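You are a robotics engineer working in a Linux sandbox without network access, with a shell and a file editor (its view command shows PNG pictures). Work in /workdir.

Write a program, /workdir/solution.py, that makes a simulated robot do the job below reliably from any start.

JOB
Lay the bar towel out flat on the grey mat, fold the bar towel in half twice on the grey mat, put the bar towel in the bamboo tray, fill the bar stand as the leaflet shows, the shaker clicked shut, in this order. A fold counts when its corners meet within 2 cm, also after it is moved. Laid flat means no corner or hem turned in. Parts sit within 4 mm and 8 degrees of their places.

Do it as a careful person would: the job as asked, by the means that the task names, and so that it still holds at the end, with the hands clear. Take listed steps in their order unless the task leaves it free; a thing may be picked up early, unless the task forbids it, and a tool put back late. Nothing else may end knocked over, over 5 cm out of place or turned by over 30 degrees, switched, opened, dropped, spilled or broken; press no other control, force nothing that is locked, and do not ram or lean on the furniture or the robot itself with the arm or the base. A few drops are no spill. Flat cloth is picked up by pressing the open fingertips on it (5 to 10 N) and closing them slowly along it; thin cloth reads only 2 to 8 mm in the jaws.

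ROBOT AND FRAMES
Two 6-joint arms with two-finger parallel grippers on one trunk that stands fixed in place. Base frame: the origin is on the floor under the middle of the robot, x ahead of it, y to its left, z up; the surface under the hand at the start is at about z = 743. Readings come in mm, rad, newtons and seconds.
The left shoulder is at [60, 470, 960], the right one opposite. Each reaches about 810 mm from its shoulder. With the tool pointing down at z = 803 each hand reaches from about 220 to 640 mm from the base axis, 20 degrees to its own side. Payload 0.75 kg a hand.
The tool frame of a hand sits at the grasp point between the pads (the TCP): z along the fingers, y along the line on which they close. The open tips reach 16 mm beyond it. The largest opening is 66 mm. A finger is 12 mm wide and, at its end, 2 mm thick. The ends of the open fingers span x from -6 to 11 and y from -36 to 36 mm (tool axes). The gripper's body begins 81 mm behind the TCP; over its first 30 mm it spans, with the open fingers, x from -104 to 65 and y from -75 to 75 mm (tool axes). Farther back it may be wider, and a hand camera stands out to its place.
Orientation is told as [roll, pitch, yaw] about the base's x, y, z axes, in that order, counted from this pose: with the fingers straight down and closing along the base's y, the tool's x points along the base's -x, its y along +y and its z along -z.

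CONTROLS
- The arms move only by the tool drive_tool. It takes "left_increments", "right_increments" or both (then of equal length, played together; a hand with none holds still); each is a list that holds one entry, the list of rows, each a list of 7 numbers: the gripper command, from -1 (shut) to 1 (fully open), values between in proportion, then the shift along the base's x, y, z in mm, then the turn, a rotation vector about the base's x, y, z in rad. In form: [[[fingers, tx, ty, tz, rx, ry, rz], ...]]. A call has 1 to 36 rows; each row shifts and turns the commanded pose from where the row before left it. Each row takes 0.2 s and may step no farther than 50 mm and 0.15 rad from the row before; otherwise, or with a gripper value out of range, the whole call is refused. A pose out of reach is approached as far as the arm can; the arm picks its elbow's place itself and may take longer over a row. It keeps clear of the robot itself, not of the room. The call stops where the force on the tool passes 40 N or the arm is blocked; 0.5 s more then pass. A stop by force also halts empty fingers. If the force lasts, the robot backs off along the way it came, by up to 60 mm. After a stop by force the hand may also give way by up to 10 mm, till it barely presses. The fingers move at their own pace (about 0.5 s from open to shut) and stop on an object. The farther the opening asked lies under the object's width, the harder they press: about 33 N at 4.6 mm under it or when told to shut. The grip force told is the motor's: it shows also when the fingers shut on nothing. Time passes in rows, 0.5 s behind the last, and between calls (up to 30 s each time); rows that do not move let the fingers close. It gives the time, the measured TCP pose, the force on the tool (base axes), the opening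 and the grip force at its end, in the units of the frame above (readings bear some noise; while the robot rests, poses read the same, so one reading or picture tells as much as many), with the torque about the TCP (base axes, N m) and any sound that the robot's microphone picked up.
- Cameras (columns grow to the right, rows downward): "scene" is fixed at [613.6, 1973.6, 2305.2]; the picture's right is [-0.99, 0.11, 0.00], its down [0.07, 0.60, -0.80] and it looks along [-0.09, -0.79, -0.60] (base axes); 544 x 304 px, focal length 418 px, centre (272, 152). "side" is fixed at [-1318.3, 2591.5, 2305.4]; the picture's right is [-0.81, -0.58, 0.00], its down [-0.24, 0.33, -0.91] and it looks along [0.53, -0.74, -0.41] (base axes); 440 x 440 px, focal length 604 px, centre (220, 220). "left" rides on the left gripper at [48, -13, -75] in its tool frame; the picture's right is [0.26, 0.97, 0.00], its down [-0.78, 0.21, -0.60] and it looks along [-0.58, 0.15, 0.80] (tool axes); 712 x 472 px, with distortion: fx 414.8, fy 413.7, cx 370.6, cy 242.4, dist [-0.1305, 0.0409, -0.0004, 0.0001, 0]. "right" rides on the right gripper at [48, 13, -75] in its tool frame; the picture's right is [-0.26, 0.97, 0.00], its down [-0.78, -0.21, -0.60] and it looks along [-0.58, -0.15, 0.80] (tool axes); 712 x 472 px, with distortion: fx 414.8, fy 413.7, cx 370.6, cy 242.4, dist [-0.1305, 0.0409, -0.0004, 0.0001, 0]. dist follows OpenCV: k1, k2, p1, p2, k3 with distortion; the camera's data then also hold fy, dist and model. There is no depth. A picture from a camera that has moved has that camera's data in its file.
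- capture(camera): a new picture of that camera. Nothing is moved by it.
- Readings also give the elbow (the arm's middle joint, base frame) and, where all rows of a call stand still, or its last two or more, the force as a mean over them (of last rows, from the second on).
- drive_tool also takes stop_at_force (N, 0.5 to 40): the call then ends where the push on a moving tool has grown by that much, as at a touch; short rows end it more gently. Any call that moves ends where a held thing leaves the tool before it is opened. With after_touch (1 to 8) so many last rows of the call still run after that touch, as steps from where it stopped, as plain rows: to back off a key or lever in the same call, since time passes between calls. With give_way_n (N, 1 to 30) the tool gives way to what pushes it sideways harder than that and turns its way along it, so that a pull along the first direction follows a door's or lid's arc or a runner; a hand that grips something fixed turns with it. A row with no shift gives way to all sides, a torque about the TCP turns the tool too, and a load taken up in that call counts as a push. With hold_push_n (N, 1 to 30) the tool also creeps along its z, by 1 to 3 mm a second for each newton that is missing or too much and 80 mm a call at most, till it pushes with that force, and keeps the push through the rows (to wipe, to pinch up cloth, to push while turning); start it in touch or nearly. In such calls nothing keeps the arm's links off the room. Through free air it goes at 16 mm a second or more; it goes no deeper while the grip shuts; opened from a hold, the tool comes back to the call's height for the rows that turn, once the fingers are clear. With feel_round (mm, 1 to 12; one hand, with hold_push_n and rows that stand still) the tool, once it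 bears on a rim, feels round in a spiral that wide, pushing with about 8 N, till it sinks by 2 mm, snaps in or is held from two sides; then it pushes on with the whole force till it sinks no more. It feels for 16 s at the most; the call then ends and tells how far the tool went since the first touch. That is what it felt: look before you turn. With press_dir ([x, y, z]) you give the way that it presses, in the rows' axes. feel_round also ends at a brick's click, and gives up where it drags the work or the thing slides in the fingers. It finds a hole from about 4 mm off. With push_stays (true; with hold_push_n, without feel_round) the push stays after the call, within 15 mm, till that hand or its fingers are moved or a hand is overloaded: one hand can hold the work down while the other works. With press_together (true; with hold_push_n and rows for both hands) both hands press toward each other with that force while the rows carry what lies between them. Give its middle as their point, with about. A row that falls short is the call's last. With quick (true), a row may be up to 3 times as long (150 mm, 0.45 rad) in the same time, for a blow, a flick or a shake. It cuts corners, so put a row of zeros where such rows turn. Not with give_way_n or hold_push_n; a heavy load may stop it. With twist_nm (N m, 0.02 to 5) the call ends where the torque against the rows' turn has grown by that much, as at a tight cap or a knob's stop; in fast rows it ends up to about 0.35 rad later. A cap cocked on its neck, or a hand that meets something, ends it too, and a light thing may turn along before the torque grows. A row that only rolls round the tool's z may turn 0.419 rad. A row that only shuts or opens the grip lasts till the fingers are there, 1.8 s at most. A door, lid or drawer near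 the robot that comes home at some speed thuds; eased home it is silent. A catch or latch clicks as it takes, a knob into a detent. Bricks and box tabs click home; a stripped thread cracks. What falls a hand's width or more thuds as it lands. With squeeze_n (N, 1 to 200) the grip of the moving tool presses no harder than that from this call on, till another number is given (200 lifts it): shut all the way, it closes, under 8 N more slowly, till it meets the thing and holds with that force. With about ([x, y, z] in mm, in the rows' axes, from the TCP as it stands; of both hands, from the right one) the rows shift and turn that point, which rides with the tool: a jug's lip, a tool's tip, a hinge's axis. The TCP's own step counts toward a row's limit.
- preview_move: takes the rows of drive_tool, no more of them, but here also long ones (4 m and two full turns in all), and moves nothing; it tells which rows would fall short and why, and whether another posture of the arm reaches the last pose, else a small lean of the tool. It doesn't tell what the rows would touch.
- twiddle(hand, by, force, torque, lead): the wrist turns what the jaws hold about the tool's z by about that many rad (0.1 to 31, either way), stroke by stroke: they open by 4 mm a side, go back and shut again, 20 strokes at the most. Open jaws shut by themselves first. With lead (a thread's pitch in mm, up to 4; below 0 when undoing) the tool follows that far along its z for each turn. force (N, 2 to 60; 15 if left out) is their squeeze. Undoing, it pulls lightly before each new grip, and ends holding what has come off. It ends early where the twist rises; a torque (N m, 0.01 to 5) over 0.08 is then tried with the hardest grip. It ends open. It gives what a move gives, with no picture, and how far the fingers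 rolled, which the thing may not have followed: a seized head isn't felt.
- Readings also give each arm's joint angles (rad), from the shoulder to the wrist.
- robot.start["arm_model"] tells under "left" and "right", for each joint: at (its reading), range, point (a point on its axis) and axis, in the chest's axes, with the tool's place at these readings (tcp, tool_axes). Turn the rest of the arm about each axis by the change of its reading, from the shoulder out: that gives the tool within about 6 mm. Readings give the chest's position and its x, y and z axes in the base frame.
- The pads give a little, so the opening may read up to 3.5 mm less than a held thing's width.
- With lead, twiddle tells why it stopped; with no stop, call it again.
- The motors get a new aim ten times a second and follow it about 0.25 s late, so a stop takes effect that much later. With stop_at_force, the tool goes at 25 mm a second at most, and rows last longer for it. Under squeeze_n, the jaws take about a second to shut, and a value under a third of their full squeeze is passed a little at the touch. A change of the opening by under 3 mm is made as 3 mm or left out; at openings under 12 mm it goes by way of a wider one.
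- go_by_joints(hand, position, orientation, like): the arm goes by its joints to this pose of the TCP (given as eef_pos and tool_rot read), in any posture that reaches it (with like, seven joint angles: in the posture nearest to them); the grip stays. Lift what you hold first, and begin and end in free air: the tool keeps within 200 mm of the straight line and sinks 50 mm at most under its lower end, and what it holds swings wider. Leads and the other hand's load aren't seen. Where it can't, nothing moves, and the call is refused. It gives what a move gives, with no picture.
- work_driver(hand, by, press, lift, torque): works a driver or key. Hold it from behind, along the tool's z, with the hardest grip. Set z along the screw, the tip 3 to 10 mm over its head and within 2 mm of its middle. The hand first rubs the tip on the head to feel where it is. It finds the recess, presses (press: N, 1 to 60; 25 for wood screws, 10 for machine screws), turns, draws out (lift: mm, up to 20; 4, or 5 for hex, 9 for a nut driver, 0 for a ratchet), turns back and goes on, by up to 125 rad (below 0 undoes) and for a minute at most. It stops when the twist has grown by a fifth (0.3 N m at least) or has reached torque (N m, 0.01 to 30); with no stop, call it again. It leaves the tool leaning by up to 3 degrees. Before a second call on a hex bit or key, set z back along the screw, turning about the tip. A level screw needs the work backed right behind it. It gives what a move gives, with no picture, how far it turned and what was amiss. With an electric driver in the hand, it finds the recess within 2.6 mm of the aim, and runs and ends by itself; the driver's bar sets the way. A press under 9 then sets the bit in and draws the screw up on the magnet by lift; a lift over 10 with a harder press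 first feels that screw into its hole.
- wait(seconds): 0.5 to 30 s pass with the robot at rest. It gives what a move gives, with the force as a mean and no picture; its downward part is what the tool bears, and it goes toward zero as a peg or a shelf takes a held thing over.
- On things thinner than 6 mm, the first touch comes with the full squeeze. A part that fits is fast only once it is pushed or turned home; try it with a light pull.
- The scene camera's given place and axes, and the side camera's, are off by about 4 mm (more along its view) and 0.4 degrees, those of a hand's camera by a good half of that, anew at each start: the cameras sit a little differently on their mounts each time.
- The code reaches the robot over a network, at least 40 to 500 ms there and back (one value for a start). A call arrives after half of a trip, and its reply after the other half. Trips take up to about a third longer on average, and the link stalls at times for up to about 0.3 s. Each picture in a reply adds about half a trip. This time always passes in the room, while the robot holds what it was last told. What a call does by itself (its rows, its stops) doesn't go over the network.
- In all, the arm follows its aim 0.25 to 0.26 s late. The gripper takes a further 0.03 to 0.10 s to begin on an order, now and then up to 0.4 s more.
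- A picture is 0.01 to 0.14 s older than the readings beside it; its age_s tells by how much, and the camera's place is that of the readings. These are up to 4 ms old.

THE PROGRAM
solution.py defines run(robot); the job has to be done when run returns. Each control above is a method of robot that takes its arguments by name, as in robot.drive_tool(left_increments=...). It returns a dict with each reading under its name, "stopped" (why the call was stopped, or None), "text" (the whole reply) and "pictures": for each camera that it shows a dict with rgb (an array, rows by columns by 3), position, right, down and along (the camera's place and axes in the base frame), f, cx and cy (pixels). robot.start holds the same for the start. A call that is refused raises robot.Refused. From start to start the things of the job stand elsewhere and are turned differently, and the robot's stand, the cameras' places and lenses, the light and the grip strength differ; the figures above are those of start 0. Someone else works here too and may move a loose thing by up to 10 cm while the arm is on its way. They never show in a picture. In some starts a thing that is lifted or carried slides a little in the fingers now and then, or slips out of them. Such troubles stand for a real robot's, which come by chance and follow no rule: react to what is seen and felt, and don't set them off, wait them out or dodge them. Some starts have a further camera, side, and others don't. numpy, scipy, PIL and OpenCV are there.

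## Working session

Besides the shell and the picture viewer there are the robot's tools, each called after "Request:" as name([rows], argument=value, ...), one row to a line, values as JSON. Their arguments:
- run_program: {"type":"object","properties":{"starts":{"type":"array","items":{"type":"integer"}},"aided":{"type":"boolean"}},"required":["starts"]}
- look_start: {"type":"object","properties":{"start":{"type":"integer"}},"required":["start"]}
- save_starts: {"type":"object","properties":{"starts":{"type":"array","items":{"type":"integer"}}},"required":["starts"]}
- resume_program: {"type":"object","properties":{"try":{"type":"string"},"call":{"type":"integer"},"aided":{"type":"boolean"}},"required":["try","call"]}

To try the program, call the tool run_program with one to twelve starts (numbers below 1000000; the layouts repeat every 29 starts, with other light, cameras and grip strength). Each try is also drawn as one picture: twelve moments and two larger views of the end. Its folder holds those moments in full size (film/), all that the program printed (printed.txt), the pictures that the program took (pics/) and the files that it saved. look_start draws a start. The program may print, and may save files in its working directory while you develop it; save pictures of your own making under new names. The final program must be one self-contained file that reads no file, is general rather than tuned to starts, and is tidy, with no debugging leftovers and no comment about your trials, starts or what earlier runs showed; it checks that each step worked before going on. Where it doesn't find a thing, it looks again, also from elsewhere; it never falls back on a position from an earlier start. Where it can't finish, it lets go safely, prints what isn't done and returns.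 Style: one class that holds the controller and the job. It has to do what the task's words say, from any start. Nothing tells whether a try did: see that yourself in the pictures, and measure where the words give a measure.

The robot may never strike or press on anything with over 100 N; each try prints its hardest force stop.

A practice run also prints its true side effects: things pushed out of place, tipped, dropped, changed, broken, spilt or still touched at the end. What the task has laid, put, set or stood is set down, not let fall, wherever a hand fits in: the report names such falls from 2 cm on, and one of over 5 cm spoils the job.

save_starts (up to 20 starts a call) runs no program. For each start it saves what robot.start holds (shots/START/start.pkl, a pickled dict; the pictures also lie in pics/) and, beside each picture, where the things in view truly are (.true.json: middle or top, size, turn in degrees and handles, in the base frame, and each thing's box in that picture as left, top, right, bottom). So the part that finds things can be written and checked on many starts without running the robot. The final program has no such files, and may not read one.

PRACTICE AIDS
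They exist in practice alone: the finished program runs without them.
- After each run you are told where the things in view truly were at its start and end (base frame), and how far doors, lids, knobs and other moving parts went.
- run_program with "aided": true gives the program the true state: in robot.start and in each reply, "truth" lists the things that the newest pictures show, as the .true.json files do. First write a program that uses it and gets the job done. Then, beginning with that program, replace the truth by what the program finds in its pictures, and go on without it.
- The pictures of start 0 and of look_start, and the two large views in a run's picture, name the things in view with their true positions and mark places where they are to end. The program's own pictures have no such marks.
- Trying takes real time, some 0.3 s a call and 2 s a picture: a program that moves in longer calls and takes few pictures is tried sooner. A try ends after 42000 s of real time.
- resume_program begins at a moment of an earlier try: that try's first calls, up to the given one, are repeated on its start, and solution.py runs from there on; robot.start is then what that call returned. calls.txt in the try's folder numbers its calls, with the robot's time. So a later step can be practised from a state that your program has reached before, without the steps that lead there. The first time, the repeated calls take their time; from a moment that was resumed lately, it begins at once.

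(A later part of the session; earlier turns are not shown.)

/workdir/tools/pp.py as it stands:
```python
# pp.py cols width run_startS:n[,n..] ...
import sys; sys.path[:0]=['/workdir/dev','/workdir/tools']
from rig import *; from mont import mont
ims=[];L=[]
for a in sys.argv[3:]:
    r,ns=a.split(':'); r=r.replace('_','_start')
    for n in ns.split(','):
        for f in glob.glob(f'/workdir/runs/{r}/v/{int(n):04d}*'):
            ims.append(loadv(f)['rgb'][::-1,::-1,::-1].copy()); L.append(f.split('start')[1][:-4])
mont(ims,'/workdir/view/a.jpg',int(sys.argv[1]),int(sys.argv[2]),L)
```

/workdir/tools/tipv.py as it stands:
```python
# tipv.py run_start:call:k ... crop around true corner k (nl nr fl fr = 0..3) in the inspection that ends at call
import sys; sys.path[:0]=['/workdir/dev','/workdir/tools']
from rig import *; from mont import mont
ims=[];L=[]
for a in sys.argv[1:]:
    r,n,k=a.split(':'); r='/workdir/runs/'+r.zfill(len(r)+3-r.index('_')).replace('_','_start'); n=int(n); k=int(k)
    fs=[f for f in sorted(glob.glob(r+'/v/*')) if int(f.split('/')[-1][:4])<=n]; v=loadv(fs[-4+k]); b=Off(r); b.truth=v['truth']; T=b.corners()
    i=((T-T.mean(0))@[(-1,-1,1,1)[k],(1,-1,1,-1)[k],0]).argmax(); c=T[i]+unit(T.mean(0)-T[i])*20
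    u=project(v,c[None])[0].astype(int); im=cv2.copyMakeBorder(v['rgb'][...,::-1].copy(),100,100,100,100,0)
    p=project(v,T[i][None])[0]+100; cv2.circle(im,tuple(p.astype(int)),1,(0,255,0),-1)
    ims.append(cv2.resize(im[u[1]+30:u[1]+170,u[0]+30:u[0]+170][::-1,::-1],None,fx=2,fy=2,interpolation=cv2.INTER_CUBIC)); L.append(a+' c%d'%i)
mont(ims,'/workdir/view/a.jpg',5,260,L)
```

Request:
run_program(starts=[203,204,205,206,207,208,209,210,211,212,213,214], aided=true)

```text
start 203: the program ran to its end; ended at 401 s after 206 calls; force stops 0; side effects: none; picture: runs/119_start203/film.png
truly, at the start (base frame, mm): bar towel middle [674.0, -397.0, 763.0], its own corners [[721.0, -451.0, 752.0], [776.0, -385.0, 743.0], [745.0, -347.0, 758.0], [612.0, -490.0, 741.0]], 19% lying open; grey mat top [456.0, -30.0, 743.0], turned -90.0 degrees; towel tray top [392.0, -413.0, 746.0], turned -86.0 degrees; bamboo bar stand middle [597.0, 416.0, 755.0], turned 65.0 degrees; gold shaker tin middle [389.0, 514.0, 790.0], turned -4.0 degrees; gold jigger middle [357.0, 265.0, 777.0], turned -46.0 degrees; small bitters bottle middle [382.0, 429.0, 785.0], turned 95.0 degrees; wooden muddler middle [327.0, 443.0, 802.0], turned -121.0 degrees; gold strainer dome middle [447.0, 260.0, 764.0], turned -162.0 degrees; gold shaker cap middle [418.0, 361.0, 751.0], turned 12.0 degrees; bamboo tray middle [392.0, -413.0, 751.0], turned -86.0 degrees
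truly, at the end (base frame, mm): bar towel middle [388.0, -122.0, 748.0], its own corners [[447.0, -34.0, 744.0], [451.0, -37.0, 745.0], [465.0, -31.0, 748.0], [431.0, -28.0, 751.0]], 27% lying open; grey mat top [456.0, -30.0, 743.0], turned -90.0 degrees; towel tray top [392.0, -413.0, 746.0], turned -86.0 degrees; bamboo bar stand middle [597.0, 416.0, 755.0], turned 65.0 degrees; gold shaker tin middle [389.0, 514.0, 790.0], turned -4.0 degrees; gold jigger middle [357.0, 265.0, 777.0], turned -46.0 degrees; small bitters bottle middle [382.0, 429.0, 785.0], turned 95.0 degrees; wooden muddler middle [327.0, 443.0, 802.0], turned -121.0 degrees; gold strainer dome middle [447.0, 260.0, 764.0], turned -162.0 degrees; gold shaker cap middle [418.0, 361.0, 751.0], turned 12.0 degrees; bamboo tray middle [392.0, -413.0, 751.0], turned -86.0 degrees

start 204: the program ran to its end; ended at 401 s after 179 calls; force stops 0; side effects: none; picture: runs/119_start204/film.png
truly, at the start (base frame, mm): bar towel middle [650.0, -393.0, 761.0], its own corners [[687.0, -448.0, 741.0], [747.0, -376.0, 745.0], [728.0, -349.0, 749.0], [567.0, -476.0, 741.0]], 19% lying open; grey mat top [456.0, -30.0, 743.0], turned -90.0 degrees; towel tray top [389.0, -443.0, 746.0], turned -94.0 degrees; bamboo bar stand middle [540.0, 317.0, 755.0], turned -4.0 degrees; gold shaker tin middle [551.0, 453.0, 790.0], turned -63.0 degrees; gold jigger middle [271.0, 284.0, 777.0], turned -27.0 degrees; small bitters bottle middle [371.0, 284.0, 785.0], turned 106.0 degrees; wooden muddler middle [351.0, 413.0, 802.0], turned -104.0 degrees; gold strainer dome middle [380.0, 490.0, 764.0], turned -163.0 degrees; gold shaker cap middle [298.0, 353.0, 751.0], turned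 153.0 degrees; bamboo tray middle [389.0, -443.0, 751.0], turned -94.0 degrees
truly, at the end (base frame, mm): bar towel middle [399.0, -443.0, 749.0], its own corners [[461.0, -352.0, 749.0], [460.0, -352.0, 747.0], [469.0, -361.0, 752.0], [465.0, -349.0, 750.0]], 27% lying open; grey mat top [456.0, -30.0, 743.0], turned -90.0 degrees; towel tray top [389.0, -443.0, 746.0], turned -94.0 degrees; bamboo bar stand middle [540.0, 317.0, 755.0], turned -4.0 degrees; gold shaker tin middle [551.0, 453.0, 790.0], turned -63.0 degrees; gold jigger middle [271.0, 284.0, 777.0], turned -27.0 degrees; small bitters bottle middle [371.0, 284.0, 785.0], turned 106.0 degrees; wooden muddler middle [351.0, 413.0, 802.0], turned -104.0 degrees; gold strainer dome middle [380.0, 490.0, 764.0], turned -163.0 degrees; gold shaker cap middle [298.0, 353.0, 751.0], turned 153.0 degrees; bamboo tray middle [389.0, -443.0, 751.0], turned -94.0 degrees

start 205: the program ran to its end; ended at 401 s after 195 calls; force stops 0; side effects: none; picture: runs/119_start205/film.png
truly, at the start (base frame, mm): bar towel middle [650.0, -303.0, 761.0], its own corners [[672.0, -366.0, 741.0], [760.0, -320.0, 753.0], [725.0, -247.0, 741.0], [558.0, -358.0, 741.0]], 18% lying open; grey mat top [456.0, 20.0, 743.0], turned -90.0 degrees; towel tray top [409.0, -406.0, 746.0], turned -90.0 degrees; bamboo bar stand middle [585.0, 359.0, 755.0], turned -103.0 degrees; gold shaker tin middle [473.0, 456.0, 790.0], turned 80.0 degrees; gold jigger middle [283.0, 460.0, 777.0], turned -109.0 degrees; small bitters bottle middle [424.0, 367.0, 785.0], turned -136.0 degrees; wooden muddler middle [399.0, 477.0, 802.0], turned -111.0 degrees; gold strainer dome middle [332.0, 303.0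, 764.0], turned 111.0 degrees; gold shaker cap middle [343.0, 389.0, 751.0], turned 114.0 degrees; bamboo tray middle [409.0, -406.0, 751.0], turned -90.0 degrees
truly, at the end (base frame, mm): bar towel middle [407.0, -419.0, 750.0], its own corners [[469.0, -334.0, 748.0], [470.0, -334.0, 747.0], [474.0, -333.0, 751.0], [474.0, -330.0, 749.0]], 26% lying open; grey mat top [456.0, 20.0, 743.0], turned -90.0 degrees; towel tray top [408.0, -411.0, 746.0], turned -89.0 degrees; bamboo bar stand middle [585.0, 359.0, 755.0], turned -103.0 degrees; gold shaker tin middle [473.0, 456.0, 790.0], turned 80.0 degrees; gold jigger middle [283.0, 460.0, 777.0], turned -109.0 degrees; small bitters bottle middle [424.0, 367.0, 785.0], turned -136.0 degrees; wooden muddler middle [399.0, 477.0, 802.0], turned -111.0 degrees; gold strainer dome middle [332.0, 303.0, 764.0], turned 111.0 degrees; gold shaker cap middle [343.0, 389.0, 751.0], turned 114.0 degrees; bamboo tray middle [408.0, -411.0, 751.0], turned -89.0 degrees

start 206: the program ran to its end; ended at 529 s after 274 calls; force stops 0; side effects: none; picture: runs/119_start206/film.png
truly, at the start (base frame, mm): bar towel middle [665.0, -371.0, 761.0], its own corners [[697.0, -425.0, 742.0], [770.0, -352.0, 757.0], [742.0, -324.0, 757.0], [605.0, -469.0, 741.0]], 20% lying open; grey mat top [456.0, -30.0, 743.0], turned -90.0 degrees; towel tray top [378.0, -436.0, 746.0], turned -92.0 degrees; bamboo bar stand middle [557.0, 428.0, 755.0], turned -5.0 degrees; gold shaker tin middle [366.0, 462.0, 790.0], turned -98.0 degrees; gold jigger middle [291.0, 447.0, 777.0], turned -27.0 degrees; small bitters bottle middle [355.0, 279.0, 785.0], turned -124.0 degrees; wooden muddler middle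 [297.0, 386.0, 802.0], turned -73.0 degrees; gold strainer dome middle [438.0, 319.0, 764.0], turned -104.0 degrees; gold shaker cap middle [544.0, 309.0, 751.0], turned 163.0 degrees; bamboo tray middle [378.0, -436.0, 751.0], turned -92.0 degrees
truly, at the end (base frame, mm): bar towel middle [380.0, -437.0, 749.0], its own corners [[446.0, -349.0, 749.0], [447.0, -348.0, 747.0], [446.0, -359.0, 753.0], [448.0, -347.0, 750.0]], 26% lying open; grey mat top [456.0, -30.0, 743.0], turned -90.0 degrees; towel tray top [377.0, -442.0, 746.0], turned -92.0 degrees; bamboo bar stand middle [557.0, 428.0, 755.0], turned -5.0 degrees; gold shaker tin middle [366.0, 462.0, 790.0], turned -98.0 degrees; gold jigger middle [291.0, 447.0, 777.0], turned -27.0 degrees; small bitters bottle middle [355.0, 279.0, 785.0], turned -124.0 degrees; wooden muddler middle [297.0, 386.0, 802.0], turned -73.0 degrees; gold strainer dome middle [438.0, 319.0, 764.0], turned -104.0 degrees; gold shaker cap middle [544.0, 309.0, 751.0], turned 163.0 degrees; bamboo tray middle [377.0, -442.0, 751.0], turned -92.0 degrees

start 207: the program ran to its end; ended at 330 s after 179 calls; force stops 0; side effects: none; picture: runs/119_start207/film.png
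truly, at the start (base frame, mm): bar towel middle [574.0, -377.0, 762.0], its own corners [[602.0, -438.0, 741.0], [679.0, -386.0, 752.0], [619.0, -339.0, 783.0], [503.0, -465.0, 741.0]], 20% lying open; grey mat top [406.0, 20.0, 743.0], turned -90.0 degrees; towel tray top [351.0, -410.0, 746.0], turned -87.0 degrees; bamboo bar stand middle [532.0, 439.0, 755.0], turned -79.0 degrees; gold shaker tin middle [321.0, 516.0, 790.0], turned 97.0 degrees; gold jigger middle [304.0, 293.0, 777.0], turned -1.0 degrees; small bitters bottle middle [261.0, 349.0, 785.0], turned -117.0 degrees; wooden muddler middle [323.0, 364.0, 802.0], turned -93.0 degrees; gold strainer dome middle [423.0, 384.0, 764.0], turned 87.0 degrees; gold shaker cap middle [534.0, 273.0, 751.0], turned 31.0 degrees; bamboo tray middle [351.0, -410.0, 751.0], turned -87.0 degrees; leaflet middle [745.0, 244.0, 873.0], turned -83.0 degrees
truly, at the end (base frame, mm): bar towel middle [350.0, -427.0, 750.0], its own corners [[403.0, -335.0, 749.0], [403.0, -334.0, 747.0], [405.0, -330.0, 756.0], [405.0, -329.0, 750.0]], 26% lying open; grey mat top [406.0, 20.0, 743.0], turned -90.0 degrees; towel tray top [350.0, -415.0, 746.0], turned -87.0 degrees; bamboo bar stand middle [532.0, 439.0, 755.0], turned -79.0 degrees; gold shaker tin middle [321.0, 516.0, 790.0], turned 97.0 degrees; gold jigger middle [304.0, 293.0, 777.0], turned -1.0 degrees; small bitters bottle middle [261.0, 349.0, 785.0], turned -117.0 degrees; wooden muddler middle [323.0, 364.0, 802.0], turned -93.0 degrees; gold strainer dome middle [423.0, 384.0, 764.0], turned 87.0 degrees; gold shaker cap middle [534.0, 273.0, 751.0], turned 31.0 degrees; bamboo tray middle [350.0, -415.0, 751.0], turned -87.0 degrees

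start 208: the program ran to its end; ended at 584 s after 296 calls; force stops 0; side effects: none; picture: runs/119_start208/film.png
truly, at the start (base frame, mm): bar towel middle [648.0, -414.0, 763.0], its own corners [[668.0, -487.0, 741.0], [753.0, -436.0, 752.0], [682.0, -336.0, 747.0], [584.0, -461.0, 741.0]], 17% lying open; grey mat top [456.0, -30.0, 743.0], turned -90.0 degrees; towel tray top [393.0, -449.0, 746.0], turned -91.0 degrees; bamboo bar stand middle [605.0, 335.0, 755.0], turned 99.0 degrees; gold shaker tin middle [467.0, 451.0, 790.0], turned -12.0 degrees; gold jigger middle [337.0, 256.0, 777.0], turned -60.0 degrees; small bitters bottle middle [395.0, 447.0, 785.0], turned 121.0 degrees; wooden muddler middle [410.0, 381.0, 802.0], turned -84.0 degrees; gold strainer dome middle [499.0, 337.0, 764.0], turned -81.0 degrees; gold shaker cap middle [308.0, 390.0, 751.0], turned 180.0 degrees
truly, at the end (base frame, mm): bar towel middle [399.0, -451.0, 750.0], its own corners [[468.0, -370.0, 748.0], [454.0, -352.0, 752.0], [449.0, -358.0, 749.0], [450.0, -354.0, 747.0]], 27% lying open; grey mat top [456.0, -30.0, 743.0], turned -90.0 degrees; towel tray top [393.0, -449.0, 746.0], turned -91.0 degrees; bamboo bar stand middle [605.0, 335.0, 755.0], turned 99.0 degrees; gold shaker tin middle [467.0, 451.0, 790.0], turned -12.0 degrees; gold jigger middle [337.0, 256.0, 777.0], turned -60.0 degrees; small bitters bottle middle [395.0, 447.0, 785.0], turned 121.0 degrees; wooden muddler middle [410.0, 381.0, 802.0], turned -84.0 degrees; gold strainer dome middle [499.0, 337.0, 764.0], turned -81.0 degrees; gold shaker cap middle [308.0, 390.0, 751.0], turned 180.0 degrees; bamboo tray middle [393.0, -449.0, 751.0], turned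 -91.0 degrees

start 209: the program ran to its end; ended at 354 s after 180 calls; force stops 0; side effects: none; picture: runs/119_start209/film.png
truly, at the start (base frame, mm): bar towel middle [617.0, -292.0, 762.0], its own corners [[663.0, -353.0, 744.0], [723.0, -285.0, 747.0], [682.0, -233.0, 741.0], [563.0, -387.0, 741.0]], 20% lying open; grey mat top [406.0, 20.0, 743.0], turned -90.0 degrees; towel tray top [324.0, -401.0, 746.0], turned -88.0 degrees; bamboo bar stand middle [582.0, 407.0, 755.0], turned -80.0 degrees; gold shaker tin middle [344.0, 326.0, 790.0], turned 48.0 degrees; gold jigger middle [258.0, 311.0, 777.0], turned 94.0 degrees; small bitters bottle middle [446.0, 416.0, 785.0], turned 11.0 degrees; wooden muddler middle [310.0, 413.0, 802.0], turned -106.0 degrees; gold strainer dome middle [389.0, 539.0, 764.0], turned 156.0 degrees; gold shaker cap middle [480.0, 283.0, 751.0], turned 127.0 degrees; bamboo tray middle [324.0, -401.0, 751.0], turned -88.0 degrees
truly, at the end (base frame, mm): bar towel middle [321.0, -428.0, 750.0], its own corners [[382.0, -336.0, 748.0], [379.0, -335.0, 747.0], [384.0, -344.0, 758.0], [384.0, -336.0, 750.0]], 26% lying open; grey mat top [406.0, 20.0, 743.0], turned -90.0 degrees; towel tray top [322.0, -412.0, 746.0], turned -88.0 degrees; bamboo bar stand middle [582.0, 407.0, 755.0], turned -80.0 degrees; gold shaker tin middle [344.0, 326.0, 790.0], turned 48.0 degrees; gold jigger middle [258.0, 311.0, 777.0], turned 94.0 degrees; small bitters bottle middle [446.0, 416.0, 785.0], turned 11.0 degrees; wooden muddler middle [310.0, 413.0, 802.0], turned -106.0 degrees; gold strainer dome middle [389.0, 539.0, 764.0], turned 156.0 degrees; gold shaker cap middle [480.0, 283.0, 751.0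], turned 127.0 degrees; bamboo tray middle [322.0, -412.0, 751.0], turned -88.0 degrees

start 210: the program ran to its end; ended at 635 s after 312 calls; force stops 0; side effects: none; picture: runs/119_start210/film.png
truly, at the start (base frame, mm): bar towel middle [628.0, -363.0, 759.0], its own corners [[649.0, -423.0, 741.0], [735.0, -376.0, 762.0], [731.0, -336.0, 753.0], [536.0, -448.0, 741.0]], 22% lying open; grey mat top [406.0, -30.0, 743.0], turned -90.0 degrees; towel tray top [331.0, -431.0, 746.0], turned -87.0 degrees; bamboo bar stand middle [560.0, 375.0, 755.0], turned -62.0 degrees; gold shaker tin middle [309.0, 459.0, 790.0], turned 8.0 degrees; gold jigger middle [305.0, 235.0, 777.0], turned 109.0 degrees; small bitters bottle middle [520.0, 221.0, 785.0], turned 57.0 degrees; wooden muddler middle [285.0, 357.0, 802.0], turned -82.0 degrees; gold strainer dome middle [362.0, 344.0, 764.0], turned -34.0 degrees; leaflet middle [772.0, 304.0, 873.0], turned -93.0 degrees; bamboo tray middle [331.0, -431.0, 751.0], turned -87.0 degrees
truly, at the end (base frame, mm): bar towel middle [373.0, -126.0, 748.0], its own corners [[431.0, -22.0, 747.0], [439.0, -42.0, 760.0], [427.0, -35.0, 744.0], [435.0, -49.0, 745.0]], 27% lying open; grey mat top [406.0, -30.0, 743.0], turned -90.0 degrees; towel tray top [331.0, -431.0, 746.0], turned -87.0 degrees; bamboo bar stand middle [560.0, 375.0, 755.0], turned -62.0 degrees; gold shaker tin middle [309.0, 459.0, 790.0], turned 8.0 degrees; gold jigger middle [305.0, 235.0, 777.0], turned 109.0 degrees; small bitters bottle middle [520.0, 221.0, 785.0], turned 57.0 degrees; wooden muddler middle [285.0, 357.0, 802.0], turned -82.0 degrees; gold strainer dome middle [362.0, 344.0, 764.0],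 turned -34.0 degrees; gold shaker cap middle [275.0, 307.0, 751.0], turned -90.0 degrees; bamboo tray middle [331.0, -431.0, 751.0], turned -87.0 degrees

start 211: the program ran to its end; ended at 484 s after 231 calls; force stops 0; side effects: none; picture: runs/119_start211/film.png
truly, at the start (base frame, mm): bar towel middle [627.0, -422.0, 761.0], its own corners [[629.0, -484.0, 741.0], [732.0, -465.0, 750.0], [615.0, -340.0, 744.0], [592.0, -467.0, 741.0]], 18% lying open; grey mat top [456.0, -30.0, 743.0], turned -90.0 degrees; towel tray top [404.0, -452.0, 746.0], turned -91.0 degrees; bamboo bar stand middle [592.0, 238.0, 755.0], turned -8.0 degrees; gold shaker tin middle [385.0, 305.0, 790.0], turned -3.0 degrees; gold jigger middle [288.0, 280.0, 777.0], turned 5.0 degrees; small bitters bottle middle [445.0, 404.0, 785.0], turned -172.0 degrees; wooden muddler middle [355.0, 376.0, 802.0], turned -86.0 degrees; gold strainer dome middle [325.0, 478.0, 764.0], turned 13.0 degrees; gold shaker cap middle [478.0, 338.0, 751.0], turned 125.0 degrees; bamboo tray middle [404.0, -452.0, 751.0], turned -91.0 degrees
truly, at the end (base frame, mm): bar towel middle [404.0, -453.0, 750.0], its own corners [[457.0, -357.0, 747.0], [424.0, -359.0, 747.0], [463.0, -364.0, 762.0], [466.0, -360.0, 747.0]], 27% lying open; grey mat top [456.0, -30.0, 743.0], turned -90.0 degrees; towel tray top [404.0, -452.0, 746.0], turned -91.0 degrees; bamboo bar stand middle [592.0, 238.0, 755.0], turned -8.0 degrees; gold shaker tin middle [385.0, 305.0, 790.0], turned -3.0 degrees; gold jigger middle [288.0, 280.0, 777.0], turned 5.0 degrees; small bitters bottle middle [445.0, 404.0, 785.0], turned -172.0 degrees; wooden muddler middle [355.0, 376.0, 802.0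], turned -86.0 degrees; gold strainer dome middle [325.0, 478.0, 764.0], turned 13.0 degrees; gold shaker cap middle [478.0, 338.0, 751.0], turned 125.0 degrees; bamboo tray middle [404.0, -452.0, 751.0], turned -91.0 degrees

start 212: the program ran to its end; ended at 767 s after 392 calls; force stops 0; side effects: none; picture: runs/119_start212/film.png
truly, at the start (base frame, mm): bar towel middle [655.0, -443.0, 762.0], its own corners [[687.0, -516.0, 741.0], [755.0, -463.0, 749.0], [722.0, -380.0, 741.0], [576.0, -517.0, 741.0]], 20% lying open; grey mat top [456.0, -30.0, 743.0], turned -90.0 degrees; towel tray top [390.0, -433.0, 746.0], turned -93.0 degrees; bamboo bar stand middle [623.0, 327.0, 755.0], turned -71.0 degrees; gold shaker tin middle [477.0, 483.0, 790.0], turned 171.0 degrees; gold jigger middle [407.0, 300.0, 777.0], turned -139.0 degrees; small bitters bottle middle [298.0, 330.0, 785.0], turned -141.0 degrees; wooden muddler middle [306.0, 410.0, 802.0], turned -61.0 degrees; gold strainer dome middle [427.0, 388.0, 764.0], turned 90.0 degrees; gold shaker cap middle [484.0, 257.0, 751.0], turned 93.0 degrees; bamboo tray middle [390.0, -433.0, 751.0], turned -93.0 degrees
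truly, at the end (base frame, mm): bar towel middle [392.0, -447.0, 751.0], its own corners [[454.0, -358.0, 749.0], [454.0, -360.0, 747.0], [457.0, -360.0, 762.0], [458.0, -359.0, 753.0]], 25% lying open; grey mat top [456.0, -30.0, 743.0], turned -90.0 degrees; towel tray top [389.0, -438.0, 746.0], turned -92.0 degrees; bamboo bar stand middle [623.0, 327.0, 755.0], turned -71.0 degrees; gold shaker tin middle [477.0, 483.0, 790.0], turned 171.0 degrees; gold jigger middle [407.0, 300.0, 777.0], turned -139.0 degrees; small bitters bottle middle [298.0, 330.0, 785.0], turned -141.0 degrees; wooden muddler middle [306.0, 410.0, 802.0], turned -61.0 degrees; gold strainer dome middle [427.0, 388.0, 764.0], turned 90.0 degrees; gold shaker cap middle [484.0, 257.0, 751.0], turned 93.0 degrees; bamboo tray middle [389.0, -438.0, 751.0], turned -92.0 degrees

start 213: the program ran to its end; ended at 379 s after 179 calls; force stops 0; side effects: none; picture: runs/119_start213/film.png
truly, at the start (base frame, mm): bar towel middle [662.0, -362.0, 759.0], its own corners [[685.0, -411.0, 743.0], [769.0, -362.0, 745.0], [746.0, -364.0, 790.0], [574.0, -445.0, 741.0]], 21% lying open; grey mat top [456.0, -30.0, 743.0], turned -90.0 degrees; towel tray top [392.0, -456.0, 746.0], turned -84.0 degrees; bamboo bar stand middle [593.0, 341.0, 755.0], turned -101.0 degrees; gold shaker tin middle [478.0, 426.0, 790.0], turned -110.0 degrees; gold jigger middle [294.0, 503.0, 777.0], turned 93.0 degrees; small bitters bottle middle [360.0, 346.0, 785.0], turned 105.0 degrees; wooden muddler middle [344.0, 284.0, 802.0], turned -74.0 degrees; gold strainer dome middle [440.0, 265.0, 764.0], turned 35.0 degrees; gold shaker cap middle [333.0, 210.0, 751.0], turned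 11.0 degrees; bamboo tray middle [392.0, -456.0, 751.0], turned -84.0 degrees
truly, at the end (base frame, mm): bar towel middle [390.0, -468.0, 750.0], its own corners [[442.0, -372.0, 749.0], [443.0, -371.0, 748.0], [445.0, -373.0, 753.0], [444.0, -372.0, 751.0]], 26% lying open; grey mat top [456.0, -30.0, 743.0], turned -90.0 degrees; towel tray top [392.0, -457.0, 746.0], turned -84.0 degrees; bamboo bar stand middle [593.0, 341.0, 755.0], turned -101.0 degrees; gold shaker tin middle [478.0, 426.0, 790.0], turned -110.0 degrees; gold jigger middle [294.0, 503.0, 777.0], turned 93.0 degrees; small bitters bottle middle [360.0, 346.0, 785.0], turned 105.0 degrees; wooden muddler middle [344.0, 284.0, 802.0], turned -74.0 degrees; gold strainer dome middle [440.0, 265.0, 764.0], turned 35.0 degrees; gold shaker cap middle [333.0, 210.0, 751.0], turned 11.0 degrees; bamboo tray middle [392.0, -457.0, 751.0], turned -84.0 degrees

start 214: the program ran to its end; ended at 353 s after 195 calls; force stops 0; side effects: none; picture: runs/119_start214/film.png
truly, at the start (base frame, mm): bar towel middle [650.0, -357.0, 762.0], its own corners [[675.0, -433.0, 741.0], [757.0, -393.0, 748.0], [674.0, -303.0, 741.0], [595.0, -428.0, 741.0]], 18% lying open; grey mat top [456.0, -30.0, 743.0], turned -90.0 degrees; towel tray top [388.0, -423.0, 746.0], turned -95.0 degrees; bamboo bar stand middle [594.0, 351.0, 755.0], turned -60.0 degrees; gold shaker tin middle [416.0, 327.0, 790.0], turned 157.0 degrees; gold jigger middle [312.0, 456.0, 777.0], turned 147.0 degrees; small bitters bottle middle [401.0, 407.0, 785.0], turned -33.0 degrees; wooden muddler middle [285.0, 332.0, 802.0], turned -114.0 degrees; gold strainer dome middle [419.0, 497.0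, 764.0], turned 111.0 degrees; gold shaker cap middle [416.0, 228.0, 751.0], turned -117.0 degrees; bamboo tray middle [388.0, -423.0, 751.0], turned -95.0 degrees
truly, at the end (base frame, mm): bar towel middle [385.0, -62.0, 749.0], its own corners [[430.0, 125.0, 744.0], [433.0, 122.0, 745.0], [458.0, -246.0, 749.0], [347.0, -199.0, 744.0]], 42% lying open; grey mat top [456.0, -30.0, 743.0], turned -90.0 degrees; towel tray top [388.0, -423.0, 746.0], turned -95.0 degrees; bamboo bar stand middle [594.0, 351.0, 755.0], turned -60.0 degrees; gold shaker tin middle [416.0, 327.0, 790.0], turned 157.0 degrees; gold jigger middle [312.0, 456.0, 777.0], turned 147.0 degrees; small bitters bottle middle [401.0, 407.0, 785.0], turned -33.0 degrees; wooden muddler middle [285.0, 332.0, 802.0], turned -114.0 degrees; gold strainer dome middle [419.0, 497.0, 764.0], turned 111.0 degrees; gold shaker cap middle [416.0, 228.0, 751.0], turned -117.0 degrees; bamboo tray middle [388.0, -423.0, 751.0], turned -95.0 degrees
```

```bash
cd /workdir; python3 tools/ov.py 119 | grep -v '^ *$' | cut -c1-450; python3 tools/tips.py '119_*'
```

```text
203 72:A30 t394 W1 L L 164:FLAT(0.99) 192:d367[1,3] 197:d361[-1,4] 204:d34[8,24] 204!of folded towel falls short! TOWEL FAILED
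204 72:A30 t398 W1 L 122:FLAT(0.97) 148:d377[1,4] 153:d367[1,3] 160:d10[-1,5] 179:d12[-2,8] DONE
205 72:A30 t415 t395 t409 W1 L 137:FLAT(0.96) 164:d374[0,5] 169:d364[1,4] 176:d16[-1,2] 195:d6[-2,2] DONE
206 72:A30 t396 W1 L L L 216:FLAT(0.98) 243:d372[-1,3] 248:d363[1,4] 255:d8[-2,4] 274:d12[-1,6] DONE
207 72:A30 t388 W1 L 122:FLAT(0.98) 148:d374[2,4] 153:d364[1,3] 160:d15[-3,6] 179:d6[-1,2] DONE
208 72:A42 t188 84!end in an open corner! 97:A30 t372 W1 L L L L 239:FLAT(0.97) 265:d375[-1,5] 270:d362[-1,7] 277:d8[-1,2] 296:d24[-9,11] DONE
209 72:A30 t404 W1 L 123:FLAT(0.96) 149:d374[1,4] 154:d369[1,5] 161:d12[-2,7] 180:d10[-3,3] DONE
210 72:A30 t398 W1 L 120:A46 t203 132!end in an open corner! 145:A30 t255 156!end in an open corner! 169:A30 t351 180!end in an open corner! 193:A30 t433 t423 t421 t437 t415 W-1 L 270:FLAT(0.97) 298:d376[0,3] 303:d365[-1,3] 310:d27[-2,17] 310!of folded towel falls short! TOWEL FAILED
211 72:A42 t290 84!end in an open corner! 97:A30 t354 t334 t350 t398 t345 W-1 L 174:FLAT(0.98) 200:d375[-1,3] 205:d366[-1,4] 212:d43[-3,4] 231:d42[-2,4] DONE
212 72:A30 t340 t349 t393 W1 L L L L L 261:A46 t330 274!end in an open corner! 287:A30 t422 W-1 L 335:FLAT(0.98) 361:d374[1,3] 366:d369[1,5] 373:d7[-3,10] 392:d4[-5,0] DONE
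213 72:A30 t394 W-1 L 121:FLAT(0.98) 148:d372[0,3] 153:d362[0,4] 160:d8[-2,4] 179:d3[-4,2] DONE
214 72:A30 t394 t403 W1 L L 162:FLAT(1.0) 190!folded towel do not meet! TOWEL FAILED
19_203   132 c1: 83 z1  c2:-10 z1  c0: 82 z1  c3: 82 z1  dg02 19 dg13  8
19_203   164 c0: 80 z3  c3: 75 z3  c1: 77 z2  c2: 79 z3  dg02  0 dg13  1 F1 L[4, -3] R[36, 5]
19_204   122 c1: 76 z1  c2: 75 z1  c0: 86 z1  c3: 84 z1  dg02 11 dg13  4 F1 L[3, 1] R[1, 0]
19_205   137 c1: 71 z11 c2:  8 z13 c0: 85 z1  c3: 88 z1  dg02  8 dg13 15 F1 L[0, 4] R[-4, 5]
19_206   123 c1: 49 z17 c2: 14 z9  c0: 81 z1  c3: 83 z1  dg02 16 dg13  7
19_206   184 c0: 60 z2  c3: 78 z1  c1: 80 z1  c2: 71 z5  dg02  2 dg13  5
19_206   216 c1: 82 z8  c2: 63 z7  c0: 85 z4  c3: 81 z1  dg02  3 dg13  0 F1 L[1, 0] R[3, 1]
19_207   122 c1: 82 z1  c2: 73 z13 c0: 86 z1  c3: 79 z1  dg02  8 dg13  8 F1 L[2, 3] R[2, 4]
19_208   208 c2: 60 z2  c1: 81 z3  c3: 81 z1  c0: 77 z8  dg02  7 dg13  2
19_208   239 c3: 60 z4  c0: 61 z7  c2: 77 z1  c1: 79 z1  dg02  8 dg13  0 F1 L[0, -3] R[2, 1]
19_209   123 c1: 80 z4  c2: 70 z11 c0: 83 z1  c3: 80 z1  dg02 12 dg13  1 F1 L[7, 2] R[2, 0]
19_210   270 c2: 75 z1  c1: 72 z5  c3: 86 z1  c0: 80 z1  dg02  0 dg13 13 F1 L[3, -2] R[0, 1]
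19_211   174 c1: 81 z1  c2: 75 z1  c0: 83 z1  c3: 81 z1  dg02  2 dg13  0 F1 L[35, 1] R[34, 0]
19_212   136 c1: 82 z-2 c2: 74 z7  c0: 85 z8  c3: 83 z1  dg02  4 dg13  4
19_212   168 c0: 70 z1  c3: -1 z19 c1: 82 z1  c2: 83 z1  dg02  0 dg13 31
19_212   200 c1:-18 z17 c2: 85 z4  c0: 87 z5  c3: 80 z1  dg02  4 dg13 32
19_212   232 c0: -9 z1  c3: 22 z23 c1: 70 z1  c2: 82 z1  dg02  9 dg13 29
19_212   335 c1: 72 z11 c2: 74 z13 c0: 80 z1  c3: 65 z23 dg02 14 dg13 12 F1 L[1, 4] R[-6, 9]
19_213   121 c1: 88 z4  c2: 61 z8  c0: 83 z3  c3: 80 z2  dg02  7 dg13  0 F1 L[1, 2] R[1, 5]
19_214   130 c1:  9 z13 c2:-33 z5  c0: 81 z1  c3: 78 z1  dg02  3 dg13 10
19_214   162 c0: 80 z2  c3: 76 z6  c1: 83 z1  c2: 86 z1  dg02 -2 dg13  0 F1 L[4, 4] R[116, -38]
```

```bash
cd /workdir; python3 tools/tipv.py 119_203:132:0 119_203:132:1 119_205:137:0 119_205:137:1 119_206:123:0 119_206:123:1 119_214:130:0 119_214:130:1 119_211:174:0 119_211:174:1 119_203:164:0 119_203:164:1 119_214:162:0 119_214:162:1 119_209:123:1
```

```text
(no output)
```

View /workdir/view/a.jpg

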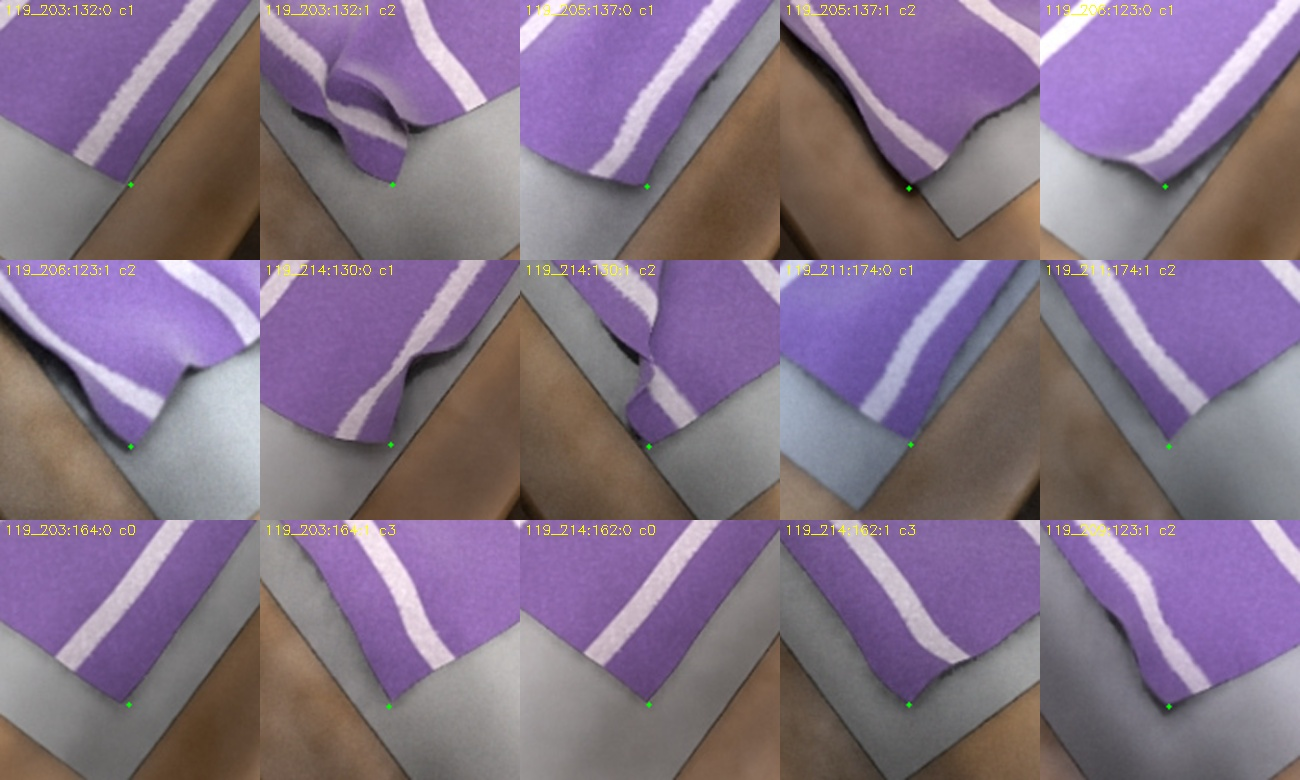

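```bash
cd /workdir && for s in 119_start203 119_start211 119_start214 101_start155 101_start174 119_start204; do echo == $s; n=$(grep -n "MARK flat" runs/$s/out.txt | head -1 | cut -d: -f1); sed -n "$((n-2)),$((n+5))p" runs/$s/out.txt | grep -v MARK | cut -c1-170; c=$(grep "MARK flat" runs/$s/out.txt | head -1 | sed 's/\[\([0-9]*\)\].*/\1/'); awk -v c=$c '$1>=c+3 && $1<=c+6' runs/$s/moves.txt | sed "s/drive_tool//; s/'press_dir': \[0, 0, -1\]//" | cut -c1-250; done
```

```text
== 119_start203
[156]    TRUE [[-154, 194, 3], [124, 192, 2], [115, -183, 3], [-160, -173, 3]] 0.99 750.0 
[164] flat? [80, 75, 77, 79] 6.0
[164] margins {1: 15.3, -1: 23.3} [np.float64(-0.8876807749243802), np.float64(-4.478235552871832)]
[171] pinch {'left': 2.9, 'right': 2.0}
[175]    TRUE [[-20, 181, 1], [-16, 178, 4], [-3, -190, 4], [-39, -195, 1]] 0.49 770.0 
[181] beside 1.9 [-6.6 26.9 -1. ]
167  {} t 315.6 real 1 ('l', 1, [444.2, 144.8, 763.3], [0.3, -0.7, 1.7], 51.7) ('r', 1, [433.2, -194.2, 760.7], [-3.6, -2.2, 2.7], 51.7)  
168  {'hold_push_n': 5.5, } t 318.8 real 10 ('l', 14, [444.2, 143.8, 760.7], [1.4, -0.8, 5.4], 24.7) ('r', 14, [433.2, -191.1, 758.9], [-1.3, -0.9, 3.6], 24.5) stopped in row 10 (left hand): the held thing left the tool; the commanded pose is now the
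169  {'hold_push_n': 5.5, } t 320.3 real 5 ('l', 7, [444.6, 143.7, 760.7], [-2.2, -0.2, 5.6], 24.3) ('r', 7, [433.6, -190.7, 758.7], [-2.2, -1.3, 5.8], 24.5) stopped in row 2 (left hand): the held thing left the tool; the commanded pose is now the me
170  {'hold_push_n': 5.5, } t 327.9 real 31 ('l', 7, [445.9, 143.1, 760.8], [-6.3, 4.6, 7.3], 2.9) ('r', 7, [434.7, -188.2, 759.1], [-2.0, -1.1, 8.1], 2.0)  
== 119_start211
[166]    TRUE [[108, 202, 1], [-166, 194, 1], [-161, -172, 1], [113, -176, 1]] 0.98 752.0 
[174] flat? [81, 75, 83, 81] 8.0
[174] margins {-1: 15.3, 1: 23.3} [np.float64(-5.014376467717486), np.float64(-5.74370929535948)]
[179] pinch {'left': 2.6, 'right': 2.6}
[183]    TRUE [[-18, 197, 1], [-53, 196, 1], [-55, -179, 1], [-21, -179, 4]] 0.5 761.0 
[189] beside 1.8 [-7.9 27.2 -1.9]
177  {} t 352.7 real 1 ('l', 1, [429.4, 154.7, 761.5], [-3.8, 3.1, 2.1], 51.8) ('r', 1, [430.7, -188.2, 761.6], [-3.1, -1.9, 2.2], 51.7)  
178  {'hold_push_n': 5.5, } t 362.4 real 48 ('l', 14, [432.1, 151.5, 759.1], [0.1, 1.5, 8.0], 2.6) ('r', 14, [433.9, -185.2, 759.0], [-3.2, -3.5, 8.1], 2.6)  
179  {} t 363.6 real 6 ('l', 2, [426.3, 155.9, 767.6], [2.0, -2.2, -2.4], 2.6) ('r', 2, [431.3, -187.6, 769.5], [3.3, 1.7, -3.8], 2.6)  
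180  {} t 369.9 real 33 ('l', 28, [319.6, 155.5, 762.0], [4.3, -4.2, -1.0], 2.5) ('r', 28, [318.3, -192.8, 760.5], [2.3, 0.5, 2.3], 2.6)  
== 119_start214
[154]    TRUE [[-148, 172, 2], [130, 167, 1], [124, -207, 1], [-150, -203, 6]] 1.0 750.0 
[162] flat? [80, 76, 83, 86] 4.0
[162] margins {1: 15.3, -1: 23.3} [np.float64(-0.08256063958492983), np.float64(-0.09924715960167656)]
[169] pinch {'left': 2.3, 'right': 1.8}
[173]    TRUE [[-26, 155, 1], [-22, 159, 1], [-1, -210, 2], [-117, -172, 1]] 0.49 765.0 
[179] beside 1.6 [-7.1 26.2 -1.4]
165  {} t 292.5 real 1 ('l', 1, [448.9, 117.0, 765.2], [1.0, -1.4, 2.0], 52.0) ('r', 1, [442.7, -215.7, 763.3], [-3.6, -2.1, 2.8], 52.0)  
166  {'hold_push_n': 5.5, } t 295.1 real 7 ('l', 14, [448.7, 116.6, 760.4], [-0.3, 0.4, 6.4], 43.4) ('r', 14, [443.7, -213.2, 761.0], [-1.3, -1.3, 3.5], 42.9) stopped in row 6 (left hand): the held thing left the tool; the commanded pose is now the m
167  {'hold_push_n': 5.5, } t 303.5 real 40 ('l', 11, [449.8, 115.0, 760.5], [-3.4, 3.5, 7.6], 2.6) ('r', 11, [443.0, -211.2, 761.5], [-2.6, -0.4, 8.5], 2.9)  
168  {} t 304.5 real 5 ('l', 2, [444.3, 117.2, 763.9], [2.4, -3.0, -2.2], 2.3) ('r', 2, [442.4, -212.7, 779.3], [4.1, 3.8, -2.6], 1.8)  
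== 101_start155
[155]    TRUE [[-167, 175, 3], [111, 173, 1], [113, -201, 9], [-160, -192, 2]] 0.98 752.0 
[163] flat? [78, 84, 84, 78] 7.0
[163] margins {1: 15.3, -1: 23.3} [np.float64(-1.3073009240315496), np.float64(-4.417775181475434)]
[171] pinch {'left': 2.8, 'right': 2.4}
[175]    TRUE [[-17, 155, 1], [-15, 157, 2], [-23, -219, 4], [-42, -217, 1]] 0.47 762.0 
[181] beside 1.8 [-8.9 26.3 -1.7]
166  {} t 286.4 real 1 ('l', 1, [426.9, 115.0, 765.1], [1.0, -1.0, 1.6], 52.0) ('r', 1, [427.0, -216.7, 759.1], [-4.0, -1.5, 1.6], 52.0)  
167  {'hold_push_n': 5.5, } t 288.8 real 7 ('l', 14, [425.1, 114.3, 762.3], [-1.1, 0.2, 8.5], 43.2) ('r', 14, [427.9, -215.1, 758.5], [-1.4, -1.2, 3.6], 42.2) stopped in row 6 (left hand): the held thing left the tool; the commanded pose is now the m
168  {'hold_push_n': 5.5, } t 292.0 real 10 ('l', 11, [425.6, 112.6, 762.4], [1.2, -0.8, 3.0], 19.2) ('r', 11, [428.0, -213.0, 758.7], [-1.0, -0.1, 3.1], 18.6) stopped in row 8 (right hand): the held thing left the tool; the commanded pose is now the
169  {'hold_push_n': 5.5, } t 294.4 real 9 ('l', 6, [427.6, 110.7, 762.4], [-1.5, 0.9, 7.2], 19.2) ('r', 6, [428.7, -212.4, 758.6], [-1.6, -2.3, 4.5], 18.4) stopped in row 1 (right hand): the held thing left the tool; the commanded pose is now the me
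== 101_start174
[173]    TRUE [[-158, 185, 12], [116, 199, 2], [113, -178, 1], [-155, -177, 1]] 0.99 756.0 
[181] flat? [28, 79, 83, 79] 11.0
[181] margins {1: 15.3, -1: 23.3} [np.float64(-2.3612517209161634), np.float64(-7.000000000000008)]
[186] pinch {'left': 2.6, 'right': 2.6}
[190]    TRUE [[-13, 180, 1], [-12, 182, 11], [-25, -193, 1], [-44, -195, 1]] 0.49 765.0 
[196] beside 2.2 [-8.2 24.8 -2.9]
184  {} t 321.0 real 1 ('l', 1, [436.4, 144.9, 763.4], [1.1, 0.0, 1.0], 51.5) ('r', 1, [433.1, -194.2, 761.6], [-3.8, -2.6, 1.5], 51.5)  
185  {'hold_push_n': 5.5, } t 329.7 real 26 ('l', 14, [435.4, 143.8, 760.8], [-1.9, 2.4, 8.0], 2.9) ('r', 14, [435.2, -192.5, 758.8], [-2.3, 0.3, 7.5], 2.9)  
186  {} t 330.8 real 4 ('l', 2, [426.7, 147.9, 766.6], [-0.4, -3.3, -2.5], 2.6) ('r', 2, [433.0, -193.8, 774.2], [2.3, 3.6, -3.2], 2.6)  
187  {} t 337.1 real 22 ('l', 28, [324.9, 141.3, 764.0], [3.5, -5.5, -2.1], 2.6) ('r', 28, [319.7, -201.3, 760.4], [3.8, -0.6, 5.5], 3.2)  
== 119_start204
[114]    TRUE [[109, 173, 1], [-153, 194, 1], [-180, -175, 1], [79, -202, 1]] 0.97 757.0 
[122] flat? [76, 75, 86, 84] 11.0
[122] margins {-1: 15.3, 1: 23.3} [np.float64(-6.999999999999994), np.float64(-6.902981993066165)]
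[127] pinch {'left': 2.5, 'right': 2.5}
[131]    TRUE [[-12, 182, 3], [-15, 181, 1], [-24, -195, 1], [-23, -195, 3]] 0.51 761.0 
[137] beside 2.2 [-6.7 28.4 -2.8]
125  {} t 255.4 real 1 ('l', 1, [428.7, 130.3, 763.0], [-0.2, 0.0, 1.7], 51.8) ('r', 1, [401.1, -206.8, 763.5], [-3.7, -0.6, 2.2], 51.5)  
126  {'hold_push_n': 5.5, } t 265.1 real 38 ('l', 14, [427.6, 128.4, 762.4], [-1.8, 0.7, 8.1], 2.5) ('r', 14, [404.4, -205.3, 761.2], [-2.8, -0.1, 8.1], 2.5)  
127  {} t 266.4 real 6 ('l', 2, [419.8, 135.4, 767.4], [-0.5, -0.7, -3.3], 2.5) ('r', 2, [402.2, -207.1, 777.1], [3.9, 1.6, -3.0], 2.5)  
128  {} t 273.1 real 28 ('l', 28, [323.5, 133.1, 769.6], [3.9, -4.4, -3.1], 2.5) ('r', 28, [318.7, -204.6, 762.3], [1.9, 0.0, 1.2], 2.5)  
```

```bash
cd /workdir && ls runs/119_start211/v | sed -n '45,70p' | tr '\n' ' '; python3 tools/pp.py 3 520 119_211:165,166,183,189,193,200 119_203:175,181,185
```

```text
0136_left.pkl 0138_left.pkl 0151_right.pkl 0153_right.pkl 0165_left.pkl 0166_right.pkl 0168_left.pkl 0170_right.pkl 0172_left.pkl 0174_right.pkl 0183_right.pkl 0189_right.pkl 0192_right.pkl 0199_left.pkl 0201_right.pkl 0204_left.pkl 0207_right.pkl 0211_left.pkl 0212_right.pkl 0215_right.pkl 0217_right.pkl 0227_right.pkl 0229_right.pkl 0231_right.pkl 
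```

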